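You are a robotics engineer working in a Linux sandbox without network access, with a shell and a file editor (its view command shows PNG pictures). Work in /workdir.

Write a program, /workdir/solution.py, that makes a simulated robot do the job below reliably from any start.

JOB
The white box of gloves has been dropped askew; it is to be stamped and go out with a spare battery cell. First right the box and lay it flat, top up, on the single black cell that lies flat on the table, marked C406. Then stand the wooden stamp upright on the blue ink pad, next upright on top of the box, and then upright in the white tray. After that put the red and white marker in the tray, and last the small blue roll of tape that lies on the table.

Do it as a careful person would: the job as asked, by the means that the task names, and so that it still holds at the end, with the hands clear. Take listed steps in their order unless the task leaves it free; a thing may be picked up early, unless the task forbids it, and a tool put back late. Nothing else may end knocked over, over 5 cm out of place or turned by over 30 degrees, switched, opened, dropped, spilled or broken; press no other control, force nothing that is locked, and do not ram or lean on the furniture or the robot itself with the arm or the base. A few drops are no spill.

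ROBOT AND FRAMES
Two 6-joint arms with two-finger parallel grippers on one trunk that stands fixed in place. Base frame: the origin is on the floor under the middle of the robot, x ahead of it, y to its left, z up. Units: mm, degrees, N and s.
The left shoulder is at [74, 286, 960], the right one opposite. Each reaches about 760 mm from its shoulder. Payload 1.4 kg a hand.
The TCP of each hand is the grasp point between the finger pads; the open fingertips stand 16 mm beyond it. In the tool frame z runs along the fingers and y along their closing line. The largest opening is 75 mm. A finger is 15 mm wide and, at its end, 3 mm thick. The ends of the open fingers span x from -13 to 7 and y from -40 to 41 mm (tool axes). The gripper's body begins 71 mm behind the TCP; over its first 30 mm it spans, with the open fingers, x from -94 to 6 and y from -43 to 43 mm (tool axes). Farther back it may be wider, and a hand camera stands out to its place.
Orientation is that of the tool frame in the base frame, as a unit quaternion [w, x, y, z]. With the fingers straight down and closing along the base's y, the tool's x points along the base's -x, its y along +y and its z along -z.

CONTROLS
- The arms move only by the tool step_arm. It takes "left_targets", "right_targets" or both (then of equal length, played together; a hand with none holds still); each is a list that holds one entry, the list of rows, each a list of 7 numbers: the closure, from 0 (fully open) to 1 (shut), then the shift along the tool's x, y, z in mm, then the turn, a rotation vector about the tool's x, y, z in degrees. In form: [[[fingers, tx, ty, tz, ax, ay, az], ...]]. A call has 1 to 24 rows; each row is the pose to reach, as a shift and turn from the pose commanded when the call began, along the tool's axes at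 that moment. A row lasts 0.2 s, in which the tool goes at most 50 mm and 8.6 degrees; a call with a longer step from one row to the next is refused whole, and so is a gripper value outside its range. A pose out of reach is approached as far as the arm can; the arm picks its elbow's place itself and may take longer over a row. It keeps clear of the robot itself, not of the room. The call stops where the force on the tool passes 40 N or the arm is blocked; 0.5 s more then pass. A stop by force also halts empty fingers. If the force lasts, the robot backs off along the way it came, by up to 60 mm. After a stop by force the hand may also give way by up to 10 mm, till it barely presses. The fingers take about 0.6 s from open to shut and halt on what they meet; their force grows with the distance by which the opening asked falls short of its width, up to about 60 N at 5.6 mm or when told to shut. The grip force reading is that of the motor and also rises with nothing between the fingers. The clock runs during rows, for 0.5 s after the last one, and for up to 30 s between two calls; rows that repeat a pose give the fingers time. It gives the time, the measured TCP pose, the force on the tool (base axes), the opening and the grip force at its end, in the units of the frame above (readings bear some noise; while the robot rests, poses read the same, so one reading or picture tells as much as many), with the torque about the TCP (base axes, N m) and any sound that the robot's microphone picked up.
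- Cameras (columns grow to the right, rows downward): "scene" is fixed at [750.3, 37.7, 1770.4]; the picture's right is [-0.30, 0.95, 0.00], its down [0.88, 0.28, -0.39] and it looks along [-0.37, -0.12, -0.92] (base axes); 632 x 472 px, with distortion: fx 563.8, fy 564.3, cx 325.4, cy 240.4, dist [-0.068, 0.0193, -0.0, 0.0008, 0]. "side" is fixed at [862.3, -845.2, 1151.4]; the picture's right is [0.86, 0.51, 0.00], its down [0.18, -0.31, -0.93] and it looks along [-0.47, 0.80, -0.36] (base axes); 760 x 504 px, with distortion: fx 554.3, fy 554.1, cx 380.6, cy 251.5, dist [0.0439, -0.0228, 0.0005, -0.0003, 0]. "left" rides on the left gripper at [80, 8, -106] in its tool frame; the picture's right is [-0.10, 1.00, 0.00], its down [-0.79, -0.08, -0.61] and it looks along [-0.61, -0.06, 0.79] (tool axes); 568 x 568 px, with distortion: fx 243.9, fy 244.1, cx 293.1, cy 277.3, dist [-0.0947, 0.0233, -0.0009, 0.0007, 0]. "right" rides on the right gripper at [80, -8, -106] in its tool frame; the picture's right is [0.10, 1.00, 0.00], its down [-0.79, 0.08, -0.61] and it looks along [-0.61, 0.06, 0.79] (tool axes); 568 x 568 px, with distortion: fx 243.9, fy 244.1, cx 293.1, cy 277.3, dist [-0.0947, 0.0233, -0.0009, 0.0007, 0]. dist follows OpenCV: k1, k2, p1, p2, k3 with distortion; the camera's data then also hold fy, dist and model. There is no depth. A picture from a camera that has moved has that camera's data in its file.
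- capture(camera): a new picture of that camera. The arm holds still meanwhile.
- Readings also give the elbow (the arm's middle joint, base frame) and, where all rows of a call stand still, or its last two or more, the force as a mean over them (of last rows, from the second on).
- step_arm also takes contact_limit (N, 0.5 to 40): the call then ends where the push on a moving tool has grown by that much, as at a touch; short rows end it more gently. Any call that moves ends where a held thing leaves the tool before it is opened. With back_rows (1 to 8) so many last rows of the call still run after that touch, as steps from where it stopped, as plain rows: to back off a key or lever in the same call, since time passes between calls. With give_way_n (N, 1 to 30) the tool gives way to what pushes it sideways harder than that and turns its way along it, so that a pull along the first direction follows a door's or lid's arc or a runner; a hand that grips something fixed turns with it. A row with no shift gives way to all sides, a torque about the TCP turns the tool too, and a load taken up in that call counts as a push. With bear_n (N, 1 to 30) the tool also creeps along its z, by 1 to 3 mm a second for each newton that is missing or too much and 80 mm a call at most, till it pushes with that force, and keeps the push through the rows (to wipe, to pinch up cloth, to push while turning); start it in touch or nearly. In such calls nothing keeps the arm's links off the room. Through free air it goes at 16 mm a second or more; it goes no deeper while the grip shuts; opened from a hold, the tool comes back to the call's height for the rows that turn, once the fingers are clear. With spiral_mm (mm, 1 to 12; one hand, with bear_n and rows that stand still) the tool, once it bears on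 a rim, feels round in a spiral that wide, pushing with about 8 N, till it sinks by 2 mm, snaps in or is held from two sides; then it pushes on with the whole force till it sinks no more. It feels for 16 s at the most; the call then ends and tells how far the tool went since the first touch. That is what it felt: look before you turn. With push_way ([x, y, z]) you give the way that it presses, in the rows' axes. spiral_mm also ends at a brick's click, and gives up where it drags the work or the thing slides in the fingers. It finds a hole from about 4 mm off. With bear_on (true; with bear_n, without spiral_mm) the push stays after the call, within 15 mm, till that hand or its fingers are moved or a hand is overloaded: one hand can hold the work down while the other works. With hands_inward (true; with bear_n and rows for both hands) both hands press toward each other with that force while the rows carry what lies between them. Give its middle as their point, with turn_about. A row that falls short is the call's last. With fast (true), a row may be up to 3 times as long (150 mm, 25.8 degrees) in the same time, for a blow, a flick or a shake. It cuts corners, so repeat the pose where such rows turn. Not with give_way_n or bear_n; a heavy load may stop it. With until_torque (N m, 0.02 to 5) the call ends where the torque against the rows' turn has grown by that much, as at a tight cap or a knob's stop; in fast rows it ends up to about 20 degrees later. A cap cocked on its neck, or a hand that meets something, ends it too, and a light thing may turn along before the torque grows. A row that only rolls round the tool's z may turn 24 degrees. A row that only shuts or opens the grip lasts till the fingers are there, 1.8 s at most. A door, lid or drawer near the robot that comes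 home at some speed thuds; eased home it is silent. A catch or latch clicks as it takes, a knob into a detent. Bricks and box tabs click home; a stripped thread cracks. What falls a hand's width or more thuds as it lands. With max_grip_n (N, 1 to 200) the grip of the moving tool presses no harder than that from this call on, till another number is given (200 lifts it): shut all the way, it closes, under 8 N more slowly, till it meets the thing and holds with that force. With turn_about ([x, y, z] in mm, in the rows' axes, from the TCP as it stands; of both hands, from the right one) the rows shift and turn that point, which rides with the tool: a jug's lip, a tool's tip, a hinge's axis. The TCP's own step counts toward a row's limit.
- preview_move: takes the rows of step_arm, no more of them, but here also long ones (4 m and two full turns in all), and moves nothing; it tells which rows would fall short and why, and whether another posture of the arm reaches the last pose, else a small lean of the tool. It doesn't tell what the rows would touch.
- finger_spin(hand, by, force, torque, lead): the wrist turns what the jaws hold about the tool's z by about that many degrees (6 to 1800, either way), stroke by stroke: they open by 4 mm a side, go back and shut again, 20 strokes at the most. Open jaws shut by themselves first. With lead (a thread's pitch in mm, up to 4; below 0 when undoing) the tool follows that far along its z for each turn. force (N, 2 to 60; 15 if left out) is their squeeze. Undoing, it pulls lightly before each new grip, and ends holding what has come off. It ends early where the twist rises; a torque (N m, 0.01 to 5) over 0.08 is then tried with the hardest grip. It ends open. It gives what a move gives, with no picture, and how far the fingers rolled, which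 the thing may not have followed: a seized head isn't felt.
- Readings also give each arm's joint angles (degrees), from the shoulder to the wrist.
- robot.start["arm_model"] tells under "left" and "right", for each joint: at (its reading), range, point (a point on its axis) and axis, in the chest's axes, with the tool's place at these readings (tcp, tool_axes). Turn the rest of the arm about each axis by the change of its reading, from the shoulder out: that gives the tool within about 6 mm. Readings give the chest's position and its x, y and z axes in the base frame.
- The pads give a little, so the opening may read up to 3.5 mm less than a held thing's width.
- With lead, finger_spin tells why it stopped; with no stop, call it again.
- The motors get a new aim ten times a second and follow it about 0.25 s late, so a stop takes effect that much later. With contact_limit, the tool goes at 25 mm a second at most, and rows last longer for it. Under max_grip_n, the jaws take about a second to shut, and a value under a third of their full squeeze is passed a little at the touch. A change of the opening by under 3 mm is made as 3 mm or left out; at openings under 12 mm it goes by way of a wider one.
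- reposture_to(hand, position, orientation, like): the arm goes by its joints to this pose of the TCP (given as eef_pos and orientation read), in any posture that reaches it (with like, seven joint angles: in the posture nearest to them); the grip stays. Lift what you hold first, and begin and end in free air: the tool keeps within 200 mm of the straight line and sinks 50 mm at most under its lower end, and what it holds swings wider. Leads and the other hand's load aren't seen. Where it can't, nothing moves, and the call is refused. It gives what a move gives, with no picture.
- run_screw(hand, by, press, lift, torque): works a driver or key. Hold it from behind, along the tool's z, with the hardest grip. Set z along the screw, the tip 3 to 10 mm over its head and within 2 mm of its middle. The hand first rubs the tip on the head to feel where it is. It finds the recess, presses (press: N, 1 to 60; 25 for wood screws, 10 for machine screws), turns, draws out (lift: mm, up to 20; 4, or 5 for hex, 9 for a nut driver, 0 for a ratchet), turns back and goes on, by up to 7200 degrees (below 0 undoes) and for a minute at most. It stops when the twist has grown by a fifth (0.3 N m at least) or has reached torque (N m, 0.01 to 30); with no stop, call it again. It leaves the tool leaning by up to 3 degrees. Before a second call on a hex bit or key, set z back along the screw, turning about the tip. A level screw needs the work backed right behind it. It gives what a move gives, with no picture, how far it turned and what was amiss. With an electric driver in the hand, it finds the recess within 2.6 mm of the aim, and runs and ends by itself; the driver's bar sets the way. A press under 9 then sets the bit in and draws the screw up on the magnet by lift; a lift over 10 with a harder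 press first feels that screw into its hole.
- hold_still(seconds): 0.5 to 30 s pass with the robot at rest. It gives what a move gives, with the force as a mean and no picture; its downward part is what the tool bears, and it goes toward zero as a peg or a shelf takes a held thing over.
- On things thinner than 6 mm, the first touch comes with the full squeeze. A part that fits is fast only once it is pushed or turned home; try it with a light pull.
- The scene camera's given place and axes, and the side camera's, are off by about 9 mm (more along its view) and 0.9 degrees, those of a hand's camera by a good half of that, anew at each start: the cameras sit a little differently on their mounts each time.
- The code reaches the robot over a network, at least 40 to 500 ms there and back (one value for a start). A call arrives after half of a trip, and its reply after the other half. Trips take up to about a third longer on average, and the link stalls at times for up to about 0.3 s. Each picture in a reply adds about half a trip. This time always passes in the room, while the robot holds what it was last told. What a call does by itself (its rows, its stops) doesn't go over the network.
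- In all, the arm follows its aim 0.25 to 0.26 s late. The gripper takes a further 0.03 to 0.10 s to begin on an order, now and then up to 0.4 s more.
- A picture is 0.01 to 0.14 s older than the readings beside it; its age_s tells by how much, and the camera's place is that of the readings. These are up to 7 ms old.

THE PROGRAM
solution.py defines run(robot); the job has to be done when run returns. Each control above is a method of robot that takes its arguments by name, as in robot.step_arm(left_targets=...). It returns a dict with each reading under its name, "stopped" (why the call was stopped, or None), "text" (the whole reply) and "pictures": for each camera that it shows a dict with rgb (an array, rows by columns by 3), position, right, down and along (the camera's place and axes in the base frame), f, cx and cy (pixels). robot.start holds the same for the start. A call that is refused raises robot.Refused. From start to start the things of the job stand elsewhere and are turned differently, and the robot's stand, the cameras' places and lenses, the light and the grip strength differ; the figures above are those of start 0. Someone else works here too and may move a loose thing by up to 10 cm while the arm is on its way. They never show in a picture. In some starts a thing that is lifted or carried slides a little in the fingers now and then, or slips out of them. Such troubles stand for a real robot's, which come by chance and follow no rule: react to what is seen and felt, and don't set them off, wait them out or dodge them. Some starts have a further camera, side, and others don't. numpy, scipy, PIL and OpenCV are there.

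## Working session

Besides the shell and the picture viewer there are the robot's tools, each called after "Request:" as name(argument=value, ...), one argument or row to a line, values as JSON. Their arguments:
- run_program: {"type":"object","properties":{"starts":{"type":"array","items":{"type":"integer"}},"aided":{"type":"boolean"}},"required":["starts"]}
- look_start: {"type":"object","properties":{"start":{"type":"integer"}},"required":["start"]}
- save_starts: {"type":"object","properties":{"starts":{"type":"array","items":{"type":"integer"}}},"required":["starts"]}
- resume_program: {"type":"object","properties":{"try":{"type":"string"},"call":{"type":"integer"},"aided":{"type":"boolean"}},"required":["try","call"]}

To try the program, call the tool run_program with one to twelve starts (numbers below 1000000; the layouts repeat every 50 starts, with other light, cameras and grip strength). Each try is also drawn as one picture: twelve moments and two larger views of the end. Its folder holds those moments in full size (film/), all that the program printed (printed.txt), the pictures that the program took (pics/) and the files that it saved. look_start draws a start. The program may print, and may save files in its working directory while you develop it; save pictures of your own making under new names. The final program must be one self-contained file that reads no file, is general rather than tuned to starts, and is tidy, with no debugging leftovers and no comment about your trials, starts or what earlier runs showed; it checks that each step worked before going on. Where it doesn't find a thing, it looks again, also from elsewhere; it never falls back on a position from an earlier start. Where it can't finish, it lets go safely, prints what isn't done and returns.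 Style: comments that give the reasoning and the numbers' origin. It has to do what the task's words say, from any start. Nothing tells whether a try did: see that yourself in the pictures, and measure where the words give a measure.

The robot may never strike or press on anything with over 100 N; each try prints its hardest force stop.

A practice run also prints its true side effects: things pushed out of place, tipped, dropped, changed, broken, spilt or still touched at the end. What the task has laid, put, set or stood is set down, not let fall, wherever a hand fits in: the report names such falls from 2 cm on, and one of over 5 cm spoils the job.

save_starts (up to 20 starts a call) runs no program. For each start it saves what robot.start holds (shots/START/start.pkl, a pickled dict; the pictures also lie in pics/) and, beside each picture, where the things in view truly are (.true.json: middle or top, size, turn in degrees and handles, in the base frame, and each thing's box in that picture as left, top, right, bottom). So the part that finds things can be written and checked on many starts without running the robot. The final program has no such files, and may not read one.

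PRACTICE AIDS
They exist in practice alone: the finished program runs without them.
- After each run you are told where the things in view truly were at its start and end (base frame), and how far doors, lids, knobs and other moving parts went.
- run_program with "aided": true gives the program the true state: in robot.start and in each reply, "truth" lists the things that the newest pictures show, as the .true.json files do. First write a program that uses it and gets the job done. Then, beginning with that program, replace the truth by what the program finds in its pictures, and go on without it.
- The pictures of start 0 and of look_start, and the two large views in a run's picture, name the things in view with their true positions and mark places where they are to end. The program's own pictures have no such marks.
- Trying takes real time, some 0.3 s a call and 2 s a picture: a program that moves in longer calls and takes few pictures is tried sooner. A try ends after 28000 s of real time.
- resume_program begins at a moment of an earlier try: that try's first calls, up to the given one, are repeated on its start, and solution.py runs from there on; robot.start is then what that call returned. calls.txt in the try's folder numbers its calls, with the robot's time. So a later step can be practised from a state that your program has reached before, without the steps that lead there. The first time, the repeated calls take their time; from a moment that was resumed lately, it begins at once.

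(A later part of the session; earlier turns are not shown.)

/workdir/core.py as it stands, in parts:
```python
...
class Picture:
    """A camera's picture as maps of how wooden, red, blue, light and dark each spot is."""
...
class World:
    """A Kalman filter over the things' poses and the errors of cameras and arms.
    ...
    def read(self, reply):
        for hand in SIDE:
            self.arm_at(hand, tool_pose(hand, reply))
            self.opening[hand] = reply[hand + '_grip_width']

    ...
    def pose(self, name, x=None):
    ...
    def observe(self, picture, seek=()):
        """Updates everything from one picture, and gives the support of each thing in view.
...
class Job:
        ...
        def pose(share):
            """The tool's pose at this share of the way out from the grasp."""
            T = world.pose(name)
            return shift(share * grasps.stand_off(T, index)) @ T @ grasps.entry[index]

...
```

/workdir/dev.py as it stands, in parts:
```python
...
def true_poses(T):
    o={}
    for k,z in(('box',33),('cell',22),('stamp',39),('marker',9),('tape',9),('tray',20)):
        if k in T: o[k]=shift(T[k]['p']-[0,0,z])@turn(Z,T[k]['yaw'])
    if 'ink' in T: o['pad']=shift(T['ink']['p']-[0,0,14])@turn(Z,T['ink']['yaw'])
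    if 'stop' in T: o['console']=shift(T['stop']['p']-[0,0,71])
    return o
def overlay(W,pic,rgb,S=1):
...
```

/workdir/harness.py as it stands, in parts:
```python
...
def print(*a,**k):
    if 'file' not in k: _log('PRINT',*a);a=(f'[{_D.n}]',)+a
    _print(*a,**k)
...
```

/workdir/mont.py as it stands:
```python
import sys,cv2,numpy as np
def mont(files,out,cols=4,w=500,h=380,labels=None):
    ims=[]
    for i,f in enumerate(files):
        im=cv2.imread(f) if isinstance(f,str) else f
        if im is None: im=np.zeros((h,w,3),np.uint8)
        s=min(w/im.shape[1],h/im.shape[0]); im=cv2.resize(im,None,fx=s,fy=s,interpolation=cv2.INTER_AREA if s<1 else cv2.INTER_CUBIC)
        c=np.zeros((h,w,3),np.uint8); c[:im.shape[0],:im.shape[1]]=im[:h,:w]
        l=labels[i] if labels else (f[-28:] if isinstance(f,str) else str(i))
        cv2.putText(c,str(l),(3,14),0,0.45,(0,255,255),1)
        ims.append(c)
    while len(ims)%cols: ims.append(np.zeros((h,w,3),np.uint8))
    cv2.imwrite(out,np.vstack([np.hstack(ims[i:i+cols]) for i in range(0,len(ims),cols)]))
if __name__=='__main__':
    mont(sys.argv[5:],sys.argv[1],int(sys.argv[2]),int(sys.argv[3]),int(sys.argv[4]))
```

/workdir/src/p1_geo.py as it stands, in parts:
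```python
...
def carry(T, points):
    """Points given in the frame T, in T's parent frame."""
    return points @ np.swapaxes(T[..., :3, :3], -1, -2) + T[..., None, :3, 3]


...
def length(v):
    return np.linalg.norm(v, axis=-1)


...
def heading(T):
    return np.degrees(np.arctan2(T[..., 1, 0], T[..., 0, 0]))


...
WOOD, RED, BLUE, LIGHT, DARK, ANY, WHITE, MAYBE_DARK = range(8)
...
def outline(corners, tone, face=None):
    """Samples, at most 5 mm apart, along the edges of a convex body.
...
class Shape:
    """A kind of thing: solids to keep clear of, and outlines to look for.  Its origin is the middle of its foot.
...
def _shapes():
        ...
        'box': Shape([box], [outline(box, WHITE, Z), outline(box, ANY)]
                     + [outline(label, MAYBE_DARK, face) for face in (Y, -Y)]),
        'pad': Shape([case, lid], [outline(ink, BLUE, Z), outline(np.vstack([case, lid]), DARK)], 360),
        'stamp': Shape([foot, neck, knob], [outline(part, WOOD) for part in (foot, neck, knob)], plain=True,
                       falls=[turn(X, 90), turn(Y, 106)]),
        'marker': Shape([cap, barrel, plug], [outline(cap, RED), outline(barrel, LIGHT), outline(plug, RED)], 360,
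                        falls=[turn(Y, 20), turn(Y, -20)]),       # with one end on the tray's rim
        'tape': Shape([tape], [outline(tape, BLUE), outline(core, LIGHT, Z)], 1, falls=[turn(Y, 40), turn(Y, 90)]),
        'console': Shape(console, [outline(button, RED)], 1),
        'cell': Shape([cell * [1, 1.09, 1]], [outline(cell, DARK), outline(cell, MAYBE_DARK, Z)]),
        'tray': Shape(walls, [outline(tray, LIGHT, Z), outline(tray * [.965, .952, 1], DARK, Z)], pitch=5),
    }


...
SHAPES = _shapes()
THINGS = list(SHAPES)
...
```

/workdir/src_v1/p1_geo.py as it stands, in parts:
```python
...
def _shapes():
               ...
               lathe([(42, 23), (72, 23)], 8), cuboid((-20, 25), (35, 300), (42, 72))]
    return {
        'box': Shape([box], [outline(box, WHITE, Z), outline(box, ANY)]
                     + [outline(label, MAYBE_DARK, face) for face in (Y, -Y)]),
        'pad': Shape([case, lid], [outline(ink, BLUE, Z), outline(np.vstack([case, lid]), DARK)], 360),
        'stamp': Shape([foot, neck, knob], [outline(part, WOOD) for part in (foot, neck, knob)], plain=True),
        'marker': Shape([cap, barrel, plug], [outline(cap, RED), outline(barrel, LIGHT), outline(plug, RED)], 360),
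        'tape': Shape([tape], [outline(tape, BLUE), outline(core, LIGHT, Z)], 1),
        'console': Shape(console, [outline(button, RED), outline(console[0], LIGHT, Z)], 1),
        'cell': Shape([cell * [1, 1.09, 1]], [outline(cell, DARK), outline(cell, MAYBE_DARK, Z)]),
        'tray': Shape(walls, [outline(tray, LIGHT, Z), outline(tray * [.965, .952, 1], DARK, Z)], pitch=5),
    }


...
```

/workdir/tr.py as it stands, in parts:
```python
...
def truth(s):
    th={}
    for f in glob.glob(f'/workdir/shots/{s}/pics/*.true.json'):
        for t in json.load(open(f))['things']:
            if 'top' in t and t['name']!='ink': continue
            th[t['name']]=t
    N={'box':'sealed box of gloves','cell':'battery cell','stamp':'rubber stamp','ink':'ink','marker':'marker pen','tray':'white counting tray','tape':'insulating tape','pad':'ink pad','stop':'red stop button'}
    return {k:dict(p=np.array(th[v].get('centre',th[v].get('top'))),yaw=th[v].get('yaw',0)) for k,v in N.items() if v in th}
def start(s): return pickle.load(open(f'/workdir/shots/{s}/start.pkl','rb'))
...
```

```bash
cd /workdir && cat src/p4_act.py
```

```text
# ---------------------------------------------------------------- moving

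class Hitch(Exception):
    """A step can't go on as planned; the text tells why."""


EMPTY = 5       # an opening under this means that the fingers have shut on nothing


class Arm:
    """Drives one arm.  step_arm's rows start from the pose last commanded, which is kept as `aim`."""

    def __init__(self, robot, world, hand):
        self.robot, self.world, self.hand, self.side = robot, world, hand, SIDE[hand]
        self.aim = tool_pose(hand, robot.start)
        self.closure = 0.
        # The soft joints are aimed beyond where they are to rest: by `drag` against friction, by the bending
        # that the box makes while the arm is `bearing` it, and by `sag`, which is learnt from what is left.
        self.sag, self.empty_sag, self.drag = np.zeros((3, 6))
        self.bearing = False
        self.grasp = None       # the index of the grasp with which it holds a thing
        self.way_back = None    # while the fingers are around something: the joint readings that free them

    def send(self, poses):
        for first in range(0, len(poses), 24):
            steps = inverse(self.aim) @ poses[first:first + 24]
            turns = Rotation.from_matrix(steps[:, :3, :3]).as_rotvec(degrees=True)
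            rows = np.c_[np.full(len(steps), self.closure), steps[:, :3, 3], turns]
            reply = self.robot.step_arm(**{self.hand + '_targets': [rows.tolist()]})
            self.world.read(reply)
            self.aim = poses[first + len(steps) - 1]
            if reply['stopped'] or 'out of reach' in reply['text']:
                self.aim_anew(reply)
                raise Hitch(f'the {self.hand} arm fell short ({reply["stopped"] or "out of reach"})')

    def braced(self, q):
        """The aim, as joint angles, that holds the arm at the readings q."""
        return q + self.sag - (bending(self.side, q, GRASPS['box'].hold[self.grasp]) if self.bearing else 0)

    def aim_anew(self, reply):
        """A stop makes the measured pose the commanded one.  Under the box the arm has sunk since, so
        there it takes a move to an absolute pose to know the aim again."""
        self.sag, self.drag = np.zeros((2, 6))
        self.aim = forward(self.side, self.braced(self.world.q[self.hand]))[0]
        if self.bearing:
            orientation = np.roll(Rotation.from_matrix(self.aim[:3, :3]).as_quat(), 1)
            self.world.read(self.robot.reposture_to(
                hand=self.hand, position=self.aim[:3, 3].tolist(), orientation=orientation.tolist(),
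                like=list(reply[self.hand + '_joint angles'])))

    def glide(self, q, pace):
        """Goes straight through joint space to the readings q, at `pace` mm a row.  Gives the step by
        which the tool then misses them."""
        drag = FRICTION * np.clip((q - self.world.q[self.hand]) / .2, -1, 1)
        start, self.drag = joints_for(self.side, self.aim) - self.drag + drag, drag
        start, end = np.clip([start, self.braced(q) + drag], JOINT_MIN + [1, 1, 24, 1, 1, 1], JOINT_MAX - 1)
        # The true arm falls behind its readings if a nearly straight elbow moves over 3 degrees a row.
        rows = int(max(joint_travel(self.side, start, end) / pace, abs(end - start)[2] / 3)) + 1
        # The last pose is repeated, so that the arm has settled when a picture follows.
        self.send(forward(self.side, np.vstack([np.linspace(start, end, rows + 1), end]))[0])
        return between(*forward(self.side, np.array([q, self.world.q[self.hand]]))[0])

    def learn_sag(self, q):
        """After a move to q through free air.  Of the first 0.4 degrees missed, some are only the joints' jerks."""
        miss = q - self.world.q[self.hand]
        self.sag = np.clip(self.sag + miss - .5 * np.clip(miss, -.4, .4), -2.5, 2.5)

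    def bring(self, T, within=2., pace=12, tries=3):
        """Brings the tool truly to the nearby pose T, through free air, correcting by the readings."""
        for _ in range(tries):
            q = self.world.reading_for(self.hand, T, here=True)
            miss = self.glide(q, pace)
            self.learn_sag(q)
            if length(miss[:3]) < within and length(miss[3:]) < within:
                break
        if length(miss[:3]) > 20:
            raise Hitch(f'something holds the {self.hand} arm back')

    def relax(self):
        """Aims the arm where it is, so that it neither presses nor springs when the fingers move."""
        self.glide(self.world.q[self.hand], 6)

    def touch_down(self, T):
        """Lowers the tool past T, where its load should touch, till the readings show that it is held up.
        In free air they keep within 3 mm; 7 mm of overtravel make about 3 N."""
        for depth in np.arange(7, max(T[2, 3] - TABLE_Z, 8), 6):
            if self.glide(self.world.reading_for(self.hand, shift(-depth * Z) @ T, here=True), 4)[2] > 4:
                break
        self.relax()

    def set_fingers(self, opening):
        self.closure = 1 - opening / 75
        self.send(np.array([self.aim] * 2))

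    def back_out(self):
        q, self.way_back = self.way_back, None
        if q is not None:
            self.glide(q, 8)
            self.learn_sag(q)


# ---------------------------------------------------------------- the job

STEPS = [('box', 'cell'), ('stamp', 'pad'), ('stamp', 'box'), ('stamp', 'tray'), ('marker', 'tray'), ('tape', 'tray')]
PARKED = np.array([-60., 20, 80, 80, 90, 0])      # high and out to the arm's own side, fingers down
# Joint readings from which a hand's camera overlooks the table.  They differ in every wrist joint,
# which tells these joints' errors apart.
LOOKOUTS = np.array([[5., 8, 85, 70, 90, 0], [25, 25, 78, 55, 72, -20], [35, 22, 80, 58, 112, 25]])


class Job:
    def __init__(self, robot):
        self.robot, self.world = robot, World(robot.start)
        self.arms = {hand: Arm(robot, self.world, hand) for hand in SIDE}
        self.rounds = 0         # how often the hands have looked around
        self.unsure = True      # whether the table has to be surveyed before anything else is done
        self.dropped = set()    # things that have not been set down since they slipped out

    # -- looking and getting about

    def look(self, camera, seek=()):
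        picture = Picture(camera, self.robot.capture(camera=camera)['pictures'][camera])
        return self.world.observe(picture, seek)

    def doubted(self, names=THINGS, trust=.65):
        return [name for name in names if self.world.trust.get(name, 0) < trust]

    def load(self, hand):
        """The thing in the hand, or None."""
        return next((name for name, holder in self.world.holder.items() if holder == hand), None)

    def travel(self, hand, q, name=None):
        """Takes the hand, with what it holds, to the joint readings q by a free way."""
        world, arm, load = self.world, self.arms[hand], self.load(hand)
        arm.back_out()
        points = carry(inverse(world.tool(hand)) @ world.pose(load), surface(load)) if load else np.empty((0, 3))
        stops = Room(world, hand, name).route(world.q[hand], q, world.opening[hand], points)
        if stops is None:
            raise Hitch(f'there is no free way for the {hand} arm')
        for stop in stops:
            arm.glide(stop, 15 if load == 'box' else 28)
        arm.learn_sag(q)

    def park(self, hands=SIDE):
        for hand in hands:
            if not self.load(hand) and abs(self.world.q[hand] - PARKED).max() > 8:
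                self.travel(hand, PARKED)

    def look_around(self):
        """Looks over the table with each free hand's camera, which also shows the errors of the arm's
        readings.  From the second time on it looks from other places."""
        for hand in SIDE if not any(self.world.holder.values()) else ():
            for q in LOOKOUTS + min(self.rounds, 1) * self.world.random.uniform(-1, 1, (3, 6)) * [15, 5, 0, 15, 15, 20]:
                self.travel(hand, q)
                self.look(hand, self.doubted())
            self.park()
        self.rounds += 1

    def survey(self, needed):
        """Takes stock at the start and after a hitch: what the hands still hold and where the things are."""
        world = self.world
        for hand, arm in self.arms.items():
            name = self.load(hand)
            if name and world.opening[hand] < EMPTY:
                T = world.pose(name)
                world.put(name, settled(T, world.floor_under(name, T[None, :2, 3])[0]))
                world.trust[name], arm.way_back = 0, raised(arm.side, world.q[hand], 40)
                self.dropped.add(name)
            arm.bearing, arm.sag = self.load(hand) == 'box', np.zeros(6)
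        self.park()
        self.look('scene', self.doubted())
        if not self.rounds or self.doubted(needed):
            self.look_around()
        for name in self.doubted(needed, .45):
            raise Hitch(f'the {name} is nowhere to be seen')
        self.unsure = False

    # -- taking and putting

    def confirm(self, hand, name):
        if self.look(hand).get(name, 0) < .5:
            self.world.trust[name] = 0
            raise Hitch(f'the {name} is not where it was')

    def take(self, hand, name, index):
        world, arm, grasps = self.world, self.arms[hand], GRASPS[name]

        def pose(share):
            """The tool's pose at this share of the way out from the grasp."""
            T = world.pose(name)
            return shift(share * grasps.stand_off(T, index)) @ T @ grasps.entry[index]

        def check():
            self.confirm(hand, name)
            strayed = length((pose(0) - planned)[:3, 3])
            if strayed > 25 or pick_costs(world, hand, name, np.array([index]))[0] > cost + 3:
                raise Hitch(f'things have shifted around the {name}')

        cost, planned = pick_costs(world, hand, name, np.array([index]))[0], pose(0)
        self.park([other for other in SIDE if other != hand])
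        arm.set_fingers(grasps.opening)
        self.travel(hand, raised(arm.side, world.reading_for(hand, pose(1.15)), 45), name)
        check()
        for share in (1.15, .85, .4) if name == 'box' else (.8, .35):
            arm.bring(pose(share))
            arm.way_back = world.reading_for(hand, pose(1.15), here=True)
            check()
        arm.empty_sag = arm.sag
        for _ in range(3):
            arm.bring(pose(0), pace=6, tries=2)
            arm.sag = arm.empty_sag         # what was missed here may be due to a touch
            arm.relax()
            self.look(hand)
            # Shutting the fingers centres the thing between them and squares it; the rest of the miss stays.
            T = world.pose(name)
            miss = between(inverse(grasps.entry[index]), inverse(world.tool(hand)) @ T) * [1, 0, 1, 0, 1, 0]
            if length((inverse(pose(0)) @ world.tool(hand))[[0, 2], 3]) < 4.5:
                break
        else:
            raise Hitch(f'the fingers do not get around the {name}')
        arm.set_fingers(0)
        if not -4.5 < world.opening[hand] - grasps.width < 3:     # the pads give by up to 3.5 mm
            arm.set_fingers(grasps.opening)
            world.trust[name] = 0
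            raise Hitch(f'the fingers missed the {name}')
        world.put(name, world.tool(hand) @ nudge(inverse(grasps.hold[index]), miss), GRIPPED, hand)
        arm.grasp, arm.way_back, arm.bearing = index, None, name == 'box'
        self.dropped.discard(name)
        if name == 'box':
            world.loosen((hand, 'posture'), LOADED_ERROR)
            world.loosen('tray', [3, 3, 0, 0, 0, 2])       # it may be dragged along a little
        arm.bring(shift(HOVER) @ T @ grasps.hold[index], 6, pace=8)

    def in_hand(self, hand, name):
        """Looks at the thing in the hand, where it may have slid, and gives the tool's pose in its frame."""
        if self.world.opening[hand] < EMPTY:
            raise Hitch(f'the {name} has slipped out')
        self.look(hand)
        return inverse(self.world.pose(name)) @ self.world.tool(hand)

    def put(self, hand, name, goal):
        """Sets the held thing down on its goal.  False if that can't be done with the hold that it has."""
        world, arm, grasps = self.world, self.arms[hand], GRASPS[name]

        def choose():
            hold = self.in_hand(hand, name)
            hold = levelled(hold) if name == 'box' else hold
            pairs = best_pairs(world, hand, name, goal, np.array([arm.grasp]), hold[None], np.zeros(1))
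            return pairs[0][2] if pairs else None

        def pose(height):
            return shift(height * Z) @ world.pose(goal) @ end @ inverse(world.pose(name)) @ world.tool(hand)

        for _ in range(3):
            end = choose()
            if end is None:
                return False
            if abs(between(world.tool(hand), pose(55))).max() < 15:
                break
            self.travel(hand, world.reading_for(hand, pose(55), here=name == 'box'), name)
            self.look('scene')
        if goal in self.doubted(trust=.45):
            raise Hitch(f'the {goal} is not where it was')
        for height, within in (45, 5), (22, 3):
            arm.bring(pose(height), within, pace=8)
            self.in_hand(hand, name)
        arm.bring(pose(10), pace=8, tries=2)
        if name == 'box':
            # Aimed as if it were empty, the arm sinks under the box till the cell bears it.
            arm.bearing, arm.sag = False, arm.empty_sag
            world.fade((hand, 'posture'), POSTURE_ERROR)
            hold = levelled(inverse(world.pose(name)) @ world.tool(hand))
            arm.glide(world.reading_for(hand, shift(-3 * Z) @ world.pose(goal) @ end @ hold), 4)
            arm.relax()
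        else:
            arm.touch_down(pose(0))
        self.in_hand(hand, name)
        self.let_go(hand, name, world.pose(goal)[2, 3] + rest_height(name, goal))
        self.confirm(hand, name)
        return True

    def let_go(self, hand, name, height):
        """Opens the fingers from a thing that rests at this height, and frees them."""
        world, arm, grasps = self.world, self.arms[hand], GRASPS[name]
        T = settled(world.pose(name), height)
        away = shift(1.15 * grasps.stand_off(T, arm.grasp)) @ world.tool(hand)
        arm.way_back = world.reading_for(hand, away, here=True)
        world.put(name, T, JUST_SET_DOWN)
        arm.set_fingers(grasps.opening)
        arm.back_out()

    # -- the steps

    def is_on(self, name, goal):
        world = self.world
        if world.holder.get(name) or self.doubted([name, goal], .45):
            return False
        local = inverse(world.pose(goal)) @ world.pose(name)
        half_x, half_y = {'cell': (35, 30), 'pad': (25, 16), 'box': (75, 40), 'tray': (88, 63)}[goal]
        return (abs(local[:3, 3] - rest_height(name, goal) * Z) < (half_x, half_y, 7)).all() and lean(local) < 8

    def advance(self, name, goal, failed):
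        """Moves the thing to its goal; or, where that can't be done at once, it or another to a free spot."""
        world = self.world
        held = next(filter(None, map(self.load, SIDE)), None)
        if held is None:
            option = plan(world, name, goal, failed)
            blocker = in_the_way(world, option) if name == 'box' else None
            if blocker or option is None and name != 'box':
                name, goal = blocker[0] if blocker else name, 'free spot'
                world.free_spot = free_spot(world, *blocker or [name])
                option = plan(world, name, goal)
            elif option:
                failed.append(option[1:3])       # it only counts if there is another attempt
            if option is None:
                raise Hitch(f'no grasp of the {name} leads to the {goal}')
            self.take(option[1], name, option[2])
        elif held != name:
            name, goal = held, 'free spot'
        hand = world.holder[name]
        if not self.put(hand, name, goal):
            world.free_spot = free_spot(world, name)
            if name == 'box' or not self.put(hand, name, 'free spot'):
                raise Hitch(f'there is no place for the {name}')

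    def carry_out(self, name, goal):
        """Brings the thing to its goal; True once it is seen there."""
        failed, needed = [], [name, goal]
        for _ in range(8):
            try:
                if self.unsure or self.doubted(needed, .45):
                    self.survey(needed)
                # What has fallen into place is still taken up and set down, if it can be.
                if self.is_on(name, goal) and (name not in self.dropped or not plan(self.world, name, goal)):
                    return True
                self.advance(name, goal, failed)
            except (Hitch, self.robot.Refused) as hitch:
                print(f'Trying again: {hitch}.')
                self.unsure = True
        return not self.unsure and self.is_on(name, goal)

    def withdraw(self):
        """Lowers what a hand still holds onto whatever is under it, lets go, and parks the arms."""
        for hand, arm in self.arms.items():
            for _ in range(3):
                try:
                    name = self.load(hand)
                    if name:
                        arm.bearing = False
                        arm.touch_down(self.world.tool(hand))
                        self.let_go(hand, name, self.world.pose(name)[2, 3])
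                    self.park([hand])
                    break
                except (Hitch, self.robot.Refused) as hitch:
                    print(f'While withdrawing: {hitch}.')


def levelled(hold):
    """The hold that a flat thing comes to once it no longer hangs in the fingers: closing line upright."""
    up = hold[:3, 1] * np.sign(hold[2, 1])
    T = nudge(hold, np.r_[0, 0, 0, np.degrees(np.cross(up, Z))])
    T[2, 3] = 33
    return T


def settled(T, height):
    """The pose in which a thing comes to stand if it is let go at T, nearly upright, on a level surface."""
    return shift(np.r_[T[:2, 3], height]) @ turn(Z, heading(T))


def run(robot):
    job = Job(robot)
    # After the steps, the table is surveyed again, and each thing's last step is repeated if it no longer holds.
    last_steps = list(dict(STEPS).items())
    for done, step in enumerate(STEPS + last_steps):
        job.unsure |= done == len(STEPS)
        if not job.carry_out(*step):
            for name, goal in STEPS[done:] or [step]:
                print(f'Not done: the {name} on the {goal}.')
            break
    job.withdraw()
```

```bash
cd /workdir && cat harness.py && cat tr.py dev.py chk.py && cat t9.py && nproc && ls runs | tail -30
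```

```text
# ================= development harness (not part of the final program)
import pickle, time, traceback
np.set_printoptions(precision=1, suppress=True, linewidth=200)
_NAMES={'box':('sealed box of gloves',33),'cell':('battery cell',22),'stamp':('rubber stamp',39),'pad':('ink',14),'marker':('marker pen',9),'tray':('white counting tray',20),'tape':('insulating tape',9),'console':('red stop button',71)}
class _D: n=0;log=None;truth={};states=[];moves=[];job=None;t=0
def _log(*a): print(f'[{_D.n}]',*a,file=_D.log,flush=True)
def _truth(r):
    th={t['name']:t for t in r.get('truth') or [] if ('top' not in t or t['name']=='ink') and not (t['name']=='battery cell' and t['centre'][2]>750)}
    return {k:(np.array(th[v].get('centre',th[v].get('top')),float),th[v].get('yaw',0),th[v].get('tilt',0),z) for k,(v,z) in _NAMES.items() if v in th}
class _Robot:
    def __init__(s,r): s.r=r;s.start=r.start;s.Refused=r.Refused
    def __getattr__(s,k):
        def f(**kw):
            r=getattr(s.r,k)(**kw);_D.n+=1;_D.t=r.get('t',_D.t)
            if k=='capture': _D.pic=r['pictures'][kw['camera']];_D.truth=_truth(r)
            if k=='step_arm':
                _D.reply=r
                if r['stopped'] or 'reach' in r['text'] or 'sound' in r['text'].lower(): _log('TEXT',r['stopped'],[l for l in r['text'].split('\n') if ':' not in l or len(l)>70 or 'sound' in l.lower()])
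            return r
        return f
_print=print
def _errs(W,names):
    o=[]
    for n in names:
        if n in _D.truth and n in W.anchor:
            p,yaw,tilt,z=_D.truth[n];o.append((n,carry(W.pose(n),np.array([[0,0,z]]))[0]-p))
    return o
_observe=World.observe
def _obs(W,pic,seek=()):
    t=time.process_time();st=pickle.dumps(W.__dict__)
    T0=W.tool(pic.camera) if pic.camera in SIDE else None
    an=dict(W.anchor);sup=_observe(W,pic,seek);mv=[k for k in W.anchor if W.anchor[k] is not an.get(k)]
    _D.states.append(dict(n=_D.n,cam=pic.camera,state=st,seek=list(seek),meta={k:v for k,v in _D.pic.items() if k!='rgb'},truth=_D.truth,sup=sup))
    e=_errs(W,list(W.anchor));m=np.median([v for _,v in e],0) if e else 0
    d=between(T0,W.tool(pic.camera)) if T0 is not None else np.zeros(6)
    _log('look',pic.camera,'%.1fs'%(time.process_time()-t),' '.join(f'{k[:3]}{v*100:.0f}' for k,v in sup.items()),'MOVED %s'%mv if mv else '','d %.1f %.1f'%(length(d[:3]),length(d[3:])),'err',' '.join(f'{n[:3]}{length(v-m):.0f}' for n,v in e if length(v-m)>3.5),
         *[f'held {n} {_D.truth[n][:3]} est tilt {lean(W.pose(n)):.0f} w {W.opening[W.holder[n]]}' for n in W.anchor if W.holder[n] and n in _D.truth])
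    return sup
World.observe=_obs
_send=Arm.send
def _snd(A,poses):
    q0=A.world.q[A.hand].copy();a0=joints_for(A.side,A.aim)
    try: _send(A,poses)
    finally: _D.moves.append((_D.n,A.hand,a0,q0,joints_for(A.side,A.aim),A.world.q[A.hand].copy(),dict(A.world.holder),_D.reply[A.hand+'_ft_force'],_D.reply[A.hand+'_grip_width']))
Arm.send=_snd
_bring=Arm.bring
def _brg(A,T,*a,**k):
    n=_D.n;_bring(A,T,*a,**k);d=between(T,A.world.tool(A.hand));_log(' bring',_D.n-n,'miss',d[:3],'%.1f'%length(d[3:]),'z %.0f'%T[2,3])
Arm.bring=_brg
_plan=plan
def plan(W,name,goal,*a,**k):
    t=time.process_time();st=pickle.dumps(W.__dict__);o=_plan(W,name,goal,*a,**k);_D.states.append(dict(n=_D.n,cam='plan',state=st,name=name,goal=goal))
    _log('PLAN' if len(W.anchor)>5 else 'BARE',name,goal.replace(' ',''),'%.1fs'%(time.process_time()-t),o and (round(float(o[0]),1),o[1],int(o[2]),carry(GRASPS[name].hold[o[2]],FINGERTIP[None])[0],o[3][:2,3],round(float(heading(o[3])))));return o
def print(*a,**k):
    if 'file' not in k: _log('PRINT',*a);a=(f'[{_D.n}]',)+a
    _print(*a,**k)
_run=run
def run(robot):
    _D.n=0;_D.log=open('log.txt','w');_D.states=[];_D.moves=[];t=time.process_time()
    try: _run(_Robot(robot))
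    except Exception: traceback.print_exc();traceback.print_exc(file=_D.log)
    finally:
        pickle.dump((_D.states,_D.moves),open('states.pkl','wb'));print('end t %.0f cpu %.0f'%(_D.t,time.process_time()-t));_D.log.close()
import json,glob,os,pickle,numpy as np
def truth(s):
    th={}
    for f in glob.glob(f'/workdir/shots/{s}/pics/*.true.json'):
        for t in json.load(open(f))['things']:
            if 'top' in t and t['name']!='ink': continue
            th[t['name']]=t
    N={'box':'sealed box of gloves','cell':'battery cell','stamp':'rubber stamp','ink':'ink','marker':'marker pen','tray':'white counting tray','tape':'insulating tape','pad':'ink pad','stop':'red stop button'}
    return {k:dict(p=np.array(th[v].get('centre',th[v].get('top'))),yaw=th[v].get('yaw',0)) for k,v in N.items() if v in th}
def start(s): return pickle.load(open(f'/workdir/shots/{s}/start.pkl','rb'))
S=sorted(int(x) for x in os.listdir('/workdir/shots'))
import sys,time,pickle,os
src=''.join(open('/workdir/src/'+f).read() for f in sorted(os.listdir('/workdir/src')) if f.startswith('p') and f.endswith('.py'))
open('/workdir/core.py','w').write(src)
from core import *
import tr
from mont import mont
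np.set_printoptions(precision=1,suppress=True,linewidth=200)
def true_poses(T):
    o={}
    for k,z in(('box',33),('cell',22),('stamp',39),('marker',9),('tape',9),('tray',20)):
        if k in T: o[k]=shift(T[k]['p']-[0,0,z])@turn(Z,T[k]['yaw'])
    if 'ink' in T: o['pad']=shift(T['ink']['p']-[0,0,14])@turn(Z,T['ink']['yaw'])
    if 'stop' in T: o['console']=shift(T['stop']['p']-[0,0,71])
    return o
def overlay(W,pic,rgb,S=1):
    im=cv2.resize(rgb[...,::-1],None,fx=S,fy=S,interpolation=cv2.INTER_CUBIC)
    for n in list(W.anchor)+([(pic.camera,-1),(pic.camera,1)] if pic.camera in SIDE else []):
        e=W.visible_edges(pic,n)
        if not len(e): continue
        v=Outline(pic,e,inverse(W.camera(pic))@W.pose(n));o,c=pic.nearest_edges(v.pixels,v.normals,v.tone,2);o[c==0]=9
        for p,d in zip(v.pixels,o): cv2.circle(im,tuple(np.int32(((p+.5)*S-.5)*4)),3,(0,255,0) if abs(d)<1.5 else (255,0,255),-1,cv2.LINE_8,2)
    return im
import sys,glob,re
for run in sys.argv[1:]:
  for d in sorted(glob.glob(f'runs/{run}*'),key=lambda s:(s.split('_')[0],int(s.split('start')[-1]))):
    try: L=open(d+'/log.txt').read().split('\n')
    except Exception: continue
    pl=[re.search(r"PLAN (\w+) (\w+) \S+ (?:\(([\d.]+), '(\w))?",l) for l in L if 'PLAN' in l]
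    print(d[5:],' '.join(f'{m[1][:3]}>{m[2][:3]}:{m[3]}{m[4]}' for m in pl))
    for l in L:
        if 'TEXT' in l or ('PRINT' in l and 'end t' not in l) or 'Error' in l or 'File' in l: print('    ',l[:200])
        m=re.search(r'MOVED (\[.*?\])',l)
        n=int(l[1:l.index(']')]) if l.startswith('[') else 0
        if m and n>20 and m[1]!="['console']": print('    ',l[:170])
        elif ' err ' in l and n>18:
            e=[x for x in re.findall(r'([a-z]{3})(\d+)',l.split(' err ')[1].split('held')[0]) if x[0]!='con' and int(x[1])>9]
            if e: print('    ',l[:170])
from dev import *
STEPS=[('box','cell'),('stamp','pad'),('stamp','box'),('stamp','tray'),('marker','tray'),('tape','tray')]
def world_of(s):
    W=World(tr.start(s));TT=true_poses(tr.truth(s))
    for n,T in TT.items(): W.put(n,T,LYING)
    return W
if __name__=='__main__':
  print({k:len(g.cost) for k,g in GRASPS.items()})
  for s in (map(int,sys.argv[1:]) if len(sys.argv)>1 else tr.S):
    W=world_of(s);l=[];t=time.time()
    for name,goal in STEPS:
        o=plan(W,name,goal)
        if o is None:
            l.append(f'{name[:3]}>{goal[:3]} NONE');
            E,c=set_downs(W,name,goal);W.put(name,W.pose(goal)@E[c.argmin()],LYING);continue
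        c,h,k,e=o;G=GRASPS[name];pc=pick_costs(W,h,name,np.array([k]))[0]
        if name=='box':
            tip=carry(G.hold[k],FINGERTIP[None])[0];l.append(f'{h[0]} {c:.1f}/{pc:.1f}/{G.cost[k]:.1f} tip{tip[0]:.0f},{tip[1]:.0f} e{e[0,3]:.0f},{e[1,3]:.0f},{heading(e)%180:.0f}')
        else: l.append(f'{h[0]} {c:.1f}/{pc:.1f} t{180-lean(G.hold[k]):.0f}')
        W.put(name,W.pose(goal)@e,LYING)
    print(s,'%.0fs'%(time.time()-t),' | '.join(l),flush=True)
2
013_start12
013_start13
013_start14
013_start15
013_start16
013_start17
013_start24
013_start26
013_start5
014_start17
015_start17
016_start0
017_start14
017_start17
017_start24
017_start5
018_start5
019_start5
020_start5
021_start5
022_start5
023_start5
024_start18
024_start19
024_start20
024_start27
024_start30
024_start34
024_start35
024_start5
```

```bash
cd /workdir && cat show.py show2.py mv.py t2.py; ls shots | head -60
```

```text
from dev import *
import glob
def load(run):
    d=sorted(glob.glob(f'/workdir/runs/{run}*'))[0];S,M=pickle.load(open(d+'/states.pkl','rb'))
    F=sorted((f for f in glob.glob(d+'/pics/*.png') if '/000_' not in f),key=lambda f:int(f.split('/')[-1].split('_')[0]))
    for s,f in zip([s for s in S if s['cam']!='plan'],F): s['file']=f
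    return d,(S,M)
def world(st):
    W=World.__new__(World);W.__dict__.update(pickle.loads(st['state']));return W
def picture(d,st):
    rgb=cv2.imread(st['file'])[...,::-1].copy();return Picture(st['cam'],dict(st['meta'],rgb=rgb)),rgb
if __name__=='__main__':
    d,(S,M)=load(sys.argv[1]);ims=[];lab=[]
    for n in map(int,sys.argv[2:]):
        st=[s for s in S if s['n']==n and s['cam']!='plan'][0];W=world(st);pic,rgb=picture(d,st)
        sup=W.observe(pic,st['seek']);print(n,{k:round(float(v),2) for k,v in sup.items()})
        if not sup: print(W.fit(pic,W.lying(),W.x))
        ims.append(overlay(W,pic,rgb));lab.append(n)
    mont(ims,'v/a.png',min(len(ims),3) if len(ims)!=4 else 2,568,568,lab)
from show import *
ims=[];lab=[]
for a in sys.argv[1:]:
    run,n=a.split(':');d,(S,M)=load(run);n=int(n)
    st=[s for s in S if s['n']==n and s['cam']!='plan'][0];W=world(st);pic,rgb=picture(d,st)
    if pic.camera in SIDE: W.arm_at(pic.camera,pic.given@inverse(W.mount[pic.camera]));W.best_fit(pic,[(pic.camera,-1),(pic.camera,1)],.5)
    sup,sp=W.best_fit(pic,W.lying(),.65);C=W.camera(pic)[:3,3]
    print(a,{k:(int(100*sup[k]),int(sp[k]),int(length(W.pose(k)[:3,3]-C))) for k in sup})
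    ims.append(overlay(W,pic,rgb));lab.append(a)
mont(ims,'v/a.png',min(len(ims),3) if len(ims)!=4 else 2,568,568,lab)
from show import *
d,(S,M)=load(sys.argv[1]);a,b=int(sys.argv[2]),int(sys.argv[3])
for n,h,a0,q0,a1,q1,hold,f,w in M:
    if a<=n<=b: print(n,h[0],'aim',a1,'q',q1,'tcp',forward(SIDE[h],q1)[0][:3,3],'F',f,w)
from dev import *
ims=[];lab=[]
for s in map(int,sys.argv[1:]):
    st=tr.start(s);W=World(st);TT=true_poses(tr.truth(s));pic=Picture('scene',st['pictures']['scene']);t=time.time();o=[]
    for n in ('box','pad','stamp','marker','tape','console','cell','tray'):
        T=W.search(pic,n,*((W.pose('box')[:3,3],70) if n=='tray' else ()),**(dict(rests=[shift(40*Z)]) if n=='box' else {}))
        if T is None: o.append(n[:3]+' -');continue
        W.put(n,T,LYING)
        sup=W.fit(pic,[n],False).get(n,-1);T=W.pose(n)
        e=(T-TT[n])[:2,3] if n in TT else None
        if n=='box': e0=e
        d=length(e-e0) if e is not None else -1
        o.append(f'{n[:3]} {sup:.2f} {d:.0f}'+('!' if d>12 else ''))
        if sup<.55: del W.anchor[n]
    print(s,'%.0fs'%(time.time()-t),'|'.join(o),flush=True)
    ims.append(overlay(W,pic,st['pictures']['scene']['rgb'],2));lab.append(s)
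mont(ims[:6],'v/a.png',3,640,480,lab)
0
1
10
11
12
13
14
15
16
17
18
19
2
20
21
22
23
24
25
26
27
28
29
3
30
31
32
33
34
35
36
37
38
39
4
5
6
7
8
9
```

```bash
cd /workdir && python - <<'E'
import re
p='src/p1_geo.py';s=open(p).read()
s=s.replace("'console': Shape(console, [outline(button, RED)], 1),","'console': Shape(console, [outline(button, RED), outline(console[0], LIGHT, Z)], 1),")
open(p,'w').write(s)
E
grep -n "console" src_v1/*.py | head -20
cat > t2.py <<'E'
from dev import *
Z0={'box':33,'cell':22,'stamp':39,'pad':14,'marker':9,'tray':20,'tape':9,'console':71}
def one(s):
    st=tr.start(s);W=World(st);TT=true_poses(tr.truth(s));pic=Picture('scene',st['pictures']['scene']);t=time.time()
    sup=W.observe(pic,THINGS)
    e={n:(carry(W.pose(n),np.array([[0,0,Z0[n]]]))-carry(TT[n],np.array([[0,0,Z0[n]]])))[0,:2] for n in W.anchor if n in TT}
    m=np.median(list(e.values()),0)
    o=[]
    for n in THINGS:
        if n not in W.anchor: o.append(n[:3]+' -----');continue
        d=length(e[n]-m) if n in e else -1
        a=abs((heading(W.pose(n))-heading(TT[n])+SHAPES[n].period/2)%SHAPES[n].period-SHAPES[n].period/2) if n in TT and n not in('marker',) else 0
        o.append(f'{n[:3]} {100*W.trust.get(n,0):.0f}'+(f' !{d:.0f}' if d>10 else '')+(f' a{a:.0f}' if a>6 else ''))
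    print(s,'%.0fs'%(time.time()-t),'|'.join(o),flush=True)
    return overlay(W,pic,st['pictures']['scene']['rgb'],2)
if __name__=='__main__':
    L=list(map(int,sys.argv[1:])) or tr.S
    ims=[one(s) for s in L]
    mont(ims[:6],'v/a.png',3,640,480,L[:6])
E
export OMP_NUM_THREADS=1 OPENBLAS_NUM_THREADS=1; (python t2.py $(seq 0 19) > o1.txt 2>&1 &) ; sleep 2; timeout 550 python t2.py $(seq 20 39) > o2.txt 2>&1; sleep 15; cat o1.txt o2.txt
```

```text
src_v1/p1_geo.py:260:    # The console is found by its red stop button, 70 mm above the table.
src_v1/p1_geo.py:262:    console = [cuboid((-49, 93), (-29, 323), (0, 42)), cuboid((-18, 70), (-47, -30), (0, 6)),
src_v1/p1_geo.py:271:        'console': Shape(console, [outline(button, RED), outline(console[0], LIGHT, Z)], 1),
src_v1/p1_geo.py:291:# The cell fixture and its hoses are bolted to the same table as the console; these are in the console's frame.
src_v1/p2_see.py:98:BOLTED = [12, 12, .5, .3, .3, 1.5]                # the console is square with the table, which the robot faces
src_v1/p2_see.py:160:        self.fade(name, BOLTED if name == 'console' else error)
src_v1/p3_plan.py:23:        if 'console' in world.anchor:
src_v1/p3_plan.py:24:            self.obstacles += [(world.pose('console'), [solid]) for solid in FIXTURE]
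0 6s box 93|pad 98|sta 100|mar 89|tap 100|con 81|cel 88|tra 98
1 6s box 96|pad 100|sta 100|mar 100|tap 100|con -----|cel 87|tra 93
2 7s box 93|pad 99|sta 100|mar 93|tap 100|con 84|cel 95|tra 96
3 5s box 100|pad 100|sta 100|mar 96|tap 100|con 79|cel 88|tra 99
4 5s box 100|pad 99|sta 95|mar 70 !42|tap 100|con 87|cel 92|tra 91
5 4s box 100|pad 83|sta 100|mar 100|tap 100|con 74|cel 94|tra 88
6 4s box 90|pad 100|sta 100|mar 100|tap 100|con 71|cel 100|tra 93
7 4s box 100|pad 100|sta 100|mar 96|tap 100|con 64|cel 95|tra 91
8 4s box 96|pad 95|sta 100|mar 95|tap 100|con -----|cel 100|tra 98
9 5s box 100|pad 96|sta 100|mar 67 !41|tap 100|con 80|cel 87|tra 87
10 3s box 100|pad 99|sta 100|mar 96|tap 100|con 84|cel 90|tra 96
11 3s box 100|pad 93|sta 100|mar 100|tap 100|con -----|cel 78|tra 90
12 4s box 100|pad 100|sta 100|mar 100|tap 100|con 89|cel 95|tra 90
13 4s box 100|pad 100|sta 100|mar 100|tap 100|con -----|cel 97|tra 93
14 3s box 100|pad 100|sta 100|mar 100|tap 100|con -----|cel 99|tra 95
15 4s box 100|pad 100|sta 97|mar 99|tap 100|con -----|cel 100|tra 89
16 4s box 100|pad 100|sta 100|mar 100|tap 100|con 77|cel 95|tra 90
17 4s box 98|pad 100|sta 100|mar 100|tap 100|con 81|cel 87|tra 95
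18 4s box 91|pad 100|sta 99|mar 98|tap 100|con 72|cel 90|tra 99
19 4s box 100|pad 100|sta 100|mar 92|tap 100|con 83|cel 95|tra 97
20 6s box 100|pad 100|sta 100|mar 96|tap 100|con 77|cel 100|tra 99
21 6s box 94|pad 100|sta 100|mar 100|tap 100|con 61|cel 100|tra 92
22 5s box 100|pad 98 !29 a93|sta 100|mar 100|tap 100|con 79|cel 96|tra 89
23 4s box 89|pad 100|sta 100|mar 95|tap 100|con 79|cel 93|tra 98
24 4s box 97|pad 100|sta 100|mar 100|tap 92|con 82|cel 90|tra 90
25 5s box 93|pad 99|sta 99|mar 90|tap 100|con 72|cel 93|tra 90
26 4s box 100|pad 93|sta 100|mar 88|tap 100|con 83|cel 100|tra 96
27 4s box 100|pad 100|sta 100|mar 100|tap 100|con 81|cel 92|tra 87
28 5s box 94|pad 100|sta 100|mar 89 !40|tap 100|con 68|cel 98|tra -----
29 4s box 97|pad 100|sta 100|mar 99|tap 100|con 73|cel 88|tra 98
30 4s box 100|pad 100|sta 100|mar 89|tap 100|con 79|cel 96 !316 a76|tra -----
31 4s box 100|pad 95|sta 100|mar 95|tap 100|con 83|cel 98|tra 95
32 4s box 97|pad 99|sta 100|mar 98|tap 100|con 74|cel 100|tra 93
33 4s box 96|pad 99|sta 100|mar 92|tap 100|con -----|cel 96|tra 95
34 4s box 79|pad 99|sta 99|mar 93|tap 100|con -----|cel 99|tra 99
35 4s box 100|pad 99|sta 100|mar 93|tap 100|con 82|cel 96|tra 96
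36 4s box 100|pad 99|sta 100|mar 99|tap 100|con 79|cel 96|tra 97
37 4s box 100|pad 100|sta 100|mar 99|tap 100|con 85|cel 99|tra 96
38 3s box 100|pad 100|sta 100|mar 100|tap 100|con -----|cel 81|tra 98
39 4s box 100|pad 100|sta 100|mar 100|tap 100|con 76|cel 100|tra 94
```

```bash
cd /workdir && export OMP_NUM_THREADS=1 OPENBLAS_NUM_THREADS=1; python t2.py 4 9 28 22 30 34
```

```text
4 4s box 100|pad 99|sta 95|mar 70 !42|tap 100|con 87|cel 92|tra 91
9 4s box 100|pad 96|sta 100|mar 67 !41|tap 100|con 80|cel 87|tra 87
28 5s box 94|pad 100|sta 100|mar 89 !40|tap 100|con 68|cel 98|tra -----
22 4s box 100|pad 98 !29 a93|sta 100|mar 100|tap 100|con 79|cel 96|tra 89
30 4s box 100|pad 100|sta 100|mar 89|tap 100|con 79|cel 96 !316 a76|tra -----
34 4s box 79|pad 99|sta 99|mar 93|tap 100|con -----|cel 99|tra 99
```

View /workdir/v/a.png

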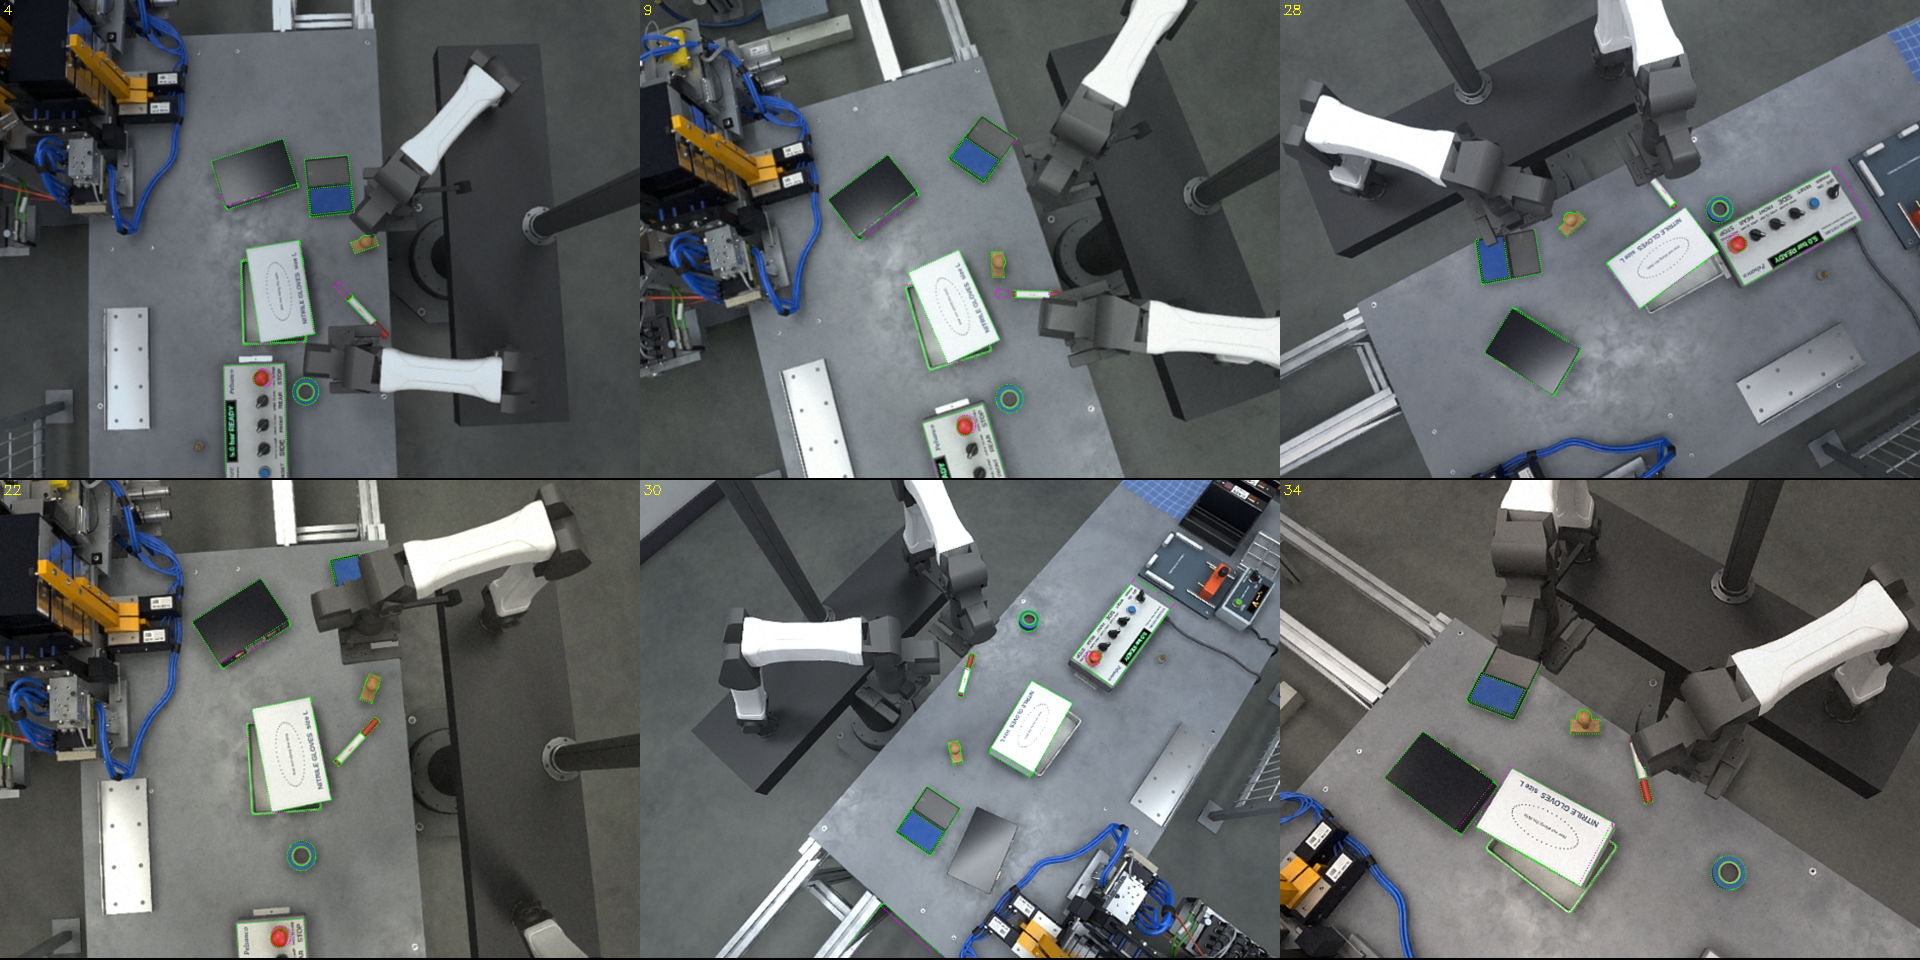

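```bash
cd /workdir && export OMP_NUM_THREADS=1 OPENBLAS_NUM_THREADS=1; awk -F'[][]' '$2>=18 && $2<=52' runs/024_start34/log.txt | cut -c1-220; echo; awk -F'[][]' '$2>=112 && $2<=135' runs/024_start19/log.txt | cut -c1-220
```

```text
[19] PLAN box cell 8.8s (6.7, 'right', 89, array([-81.,  53.,  33.]), array([-18.,   0.]), 0)
[19] BARE box cell 17.5s (6.4, 'left', 9976, array([99., 44., 33.]), array([18., 12.]), -20)
[24] look right 1.1s box97 cel85 tra33  d 8.4 0.8 err cel4
[26]  bring 2 miss [-0.9 -0.8  0.6] 0.3 z 794
[27] look right 1.3s box95 cel81  d 3.5 0.5 err 
[29]  bring 2 miss [ 1.7 -1.   0.1] 0.1 z 794
[30] look right 0.6s box94 cel86  d 1.9 0.3 err 
[32]  bring 2 miss [-0.  -1.3 -1.3] 0.4 z 794
[33] look right 0.6s box98 cel67 tra33  d 0.9 0.2 err 
[34]  bring 1 miss [-0.2  1.3 -0.9] 0.2 z 794
[36] look right 0.4s box98 cel78  d 1.3 0.3 err 
[40] PRINT Trying again: something holds the right arm back.
[41] look scene 0.7s pad98 sta100 mar90 tap100 cel99 tra99 box97  d 0.0 0.0 err  held box (array([546., -15., 823.]), -83.0, 6) est tilt 8 w 66.0
[42] look right 5.3s cel89 tra54 box96  d 0.8 2.4 err  held box (array([546., -15., 823.]), -83.0, 6) est tilt 7 w 66.0
[45] look scene 0.7s pad100 sta100 mar90 tap100 cel100 tra97 box98  d 0.0 0.0 err  held box (array([ 600., -275.,  854.]), -88.0, 1) est tilt 0 w 66.0
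[46] look right 1.0s cel89 tra51 box92  d 4.2 0.8 err box4 held box (array([ 600., -275.,  854.]), -88.0, 1) est tilt 0 w 66.0
[47]  bring 1 miss [0.7 0.3 1.7] 0.3 z 843
[48] look right 0.9s cel86 tra47 box94  d 2.8 0.6 err box6 held box (array([ 601., -275.,  840.]), -88.0, 1) est tilt 0 w 66.0
[49]  bring 1 miss [-0.   2.1 -0.1] 0.8 z 820
[50] look right 0.8s cel95 tra28 box93  d 4.7 1.7 err  held box (array([ 601., -270.,  816.]), -88.0, 1) est tilt 2 w 66.0
[52]  bring 2 miss [ 0.3  0.6 -0.3] 0.4 z 808

[112] look right 4.5s box93 sta46  d 0.2 0.2 err sta4 held stamp (array([ 720., -310.,  870.]), -164.0, 1) est tilt 1 w 29.0
[115] look right 0.8s box96 sta75  d 0.4 0.1 err mar4
[115] PLAN stamp tray 0.9s (1.7, 'right', 522, array([10.9, -2.9, 44.5]), array([-72.,  32.]), -90)
[119] look right 0.8s box100 sta64  d 0.4 0.1 err mar4
[122]  bring 3 miss [ 1.4 -0.   0.6] 0.1 z 933
[123] look right 1.7s box92 sta62  d 0.9 0.2 err mar4
[124]  bring 1 miss [0.4 0.1 0.7] 0.1 z 909
[125] look right 1.9s box94 sta46  d 0.6 0.1 err 
[125] PRINT Trying again: the stamp is not where it was.
[130] look scene 1.0s box95 pad100 sta90 mar94 tap100 cel92 tra100 con15  d 0.0 0.0 err 
[132] look right 2.0s box89 pad94 sta57 mar94 tap85 cel99 tra65 con77  d 1.5 0.4 err 
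[134] look right 1.0s box89 mar89 tap88 cel51 tra75  d 0.3 0.4 err 
```

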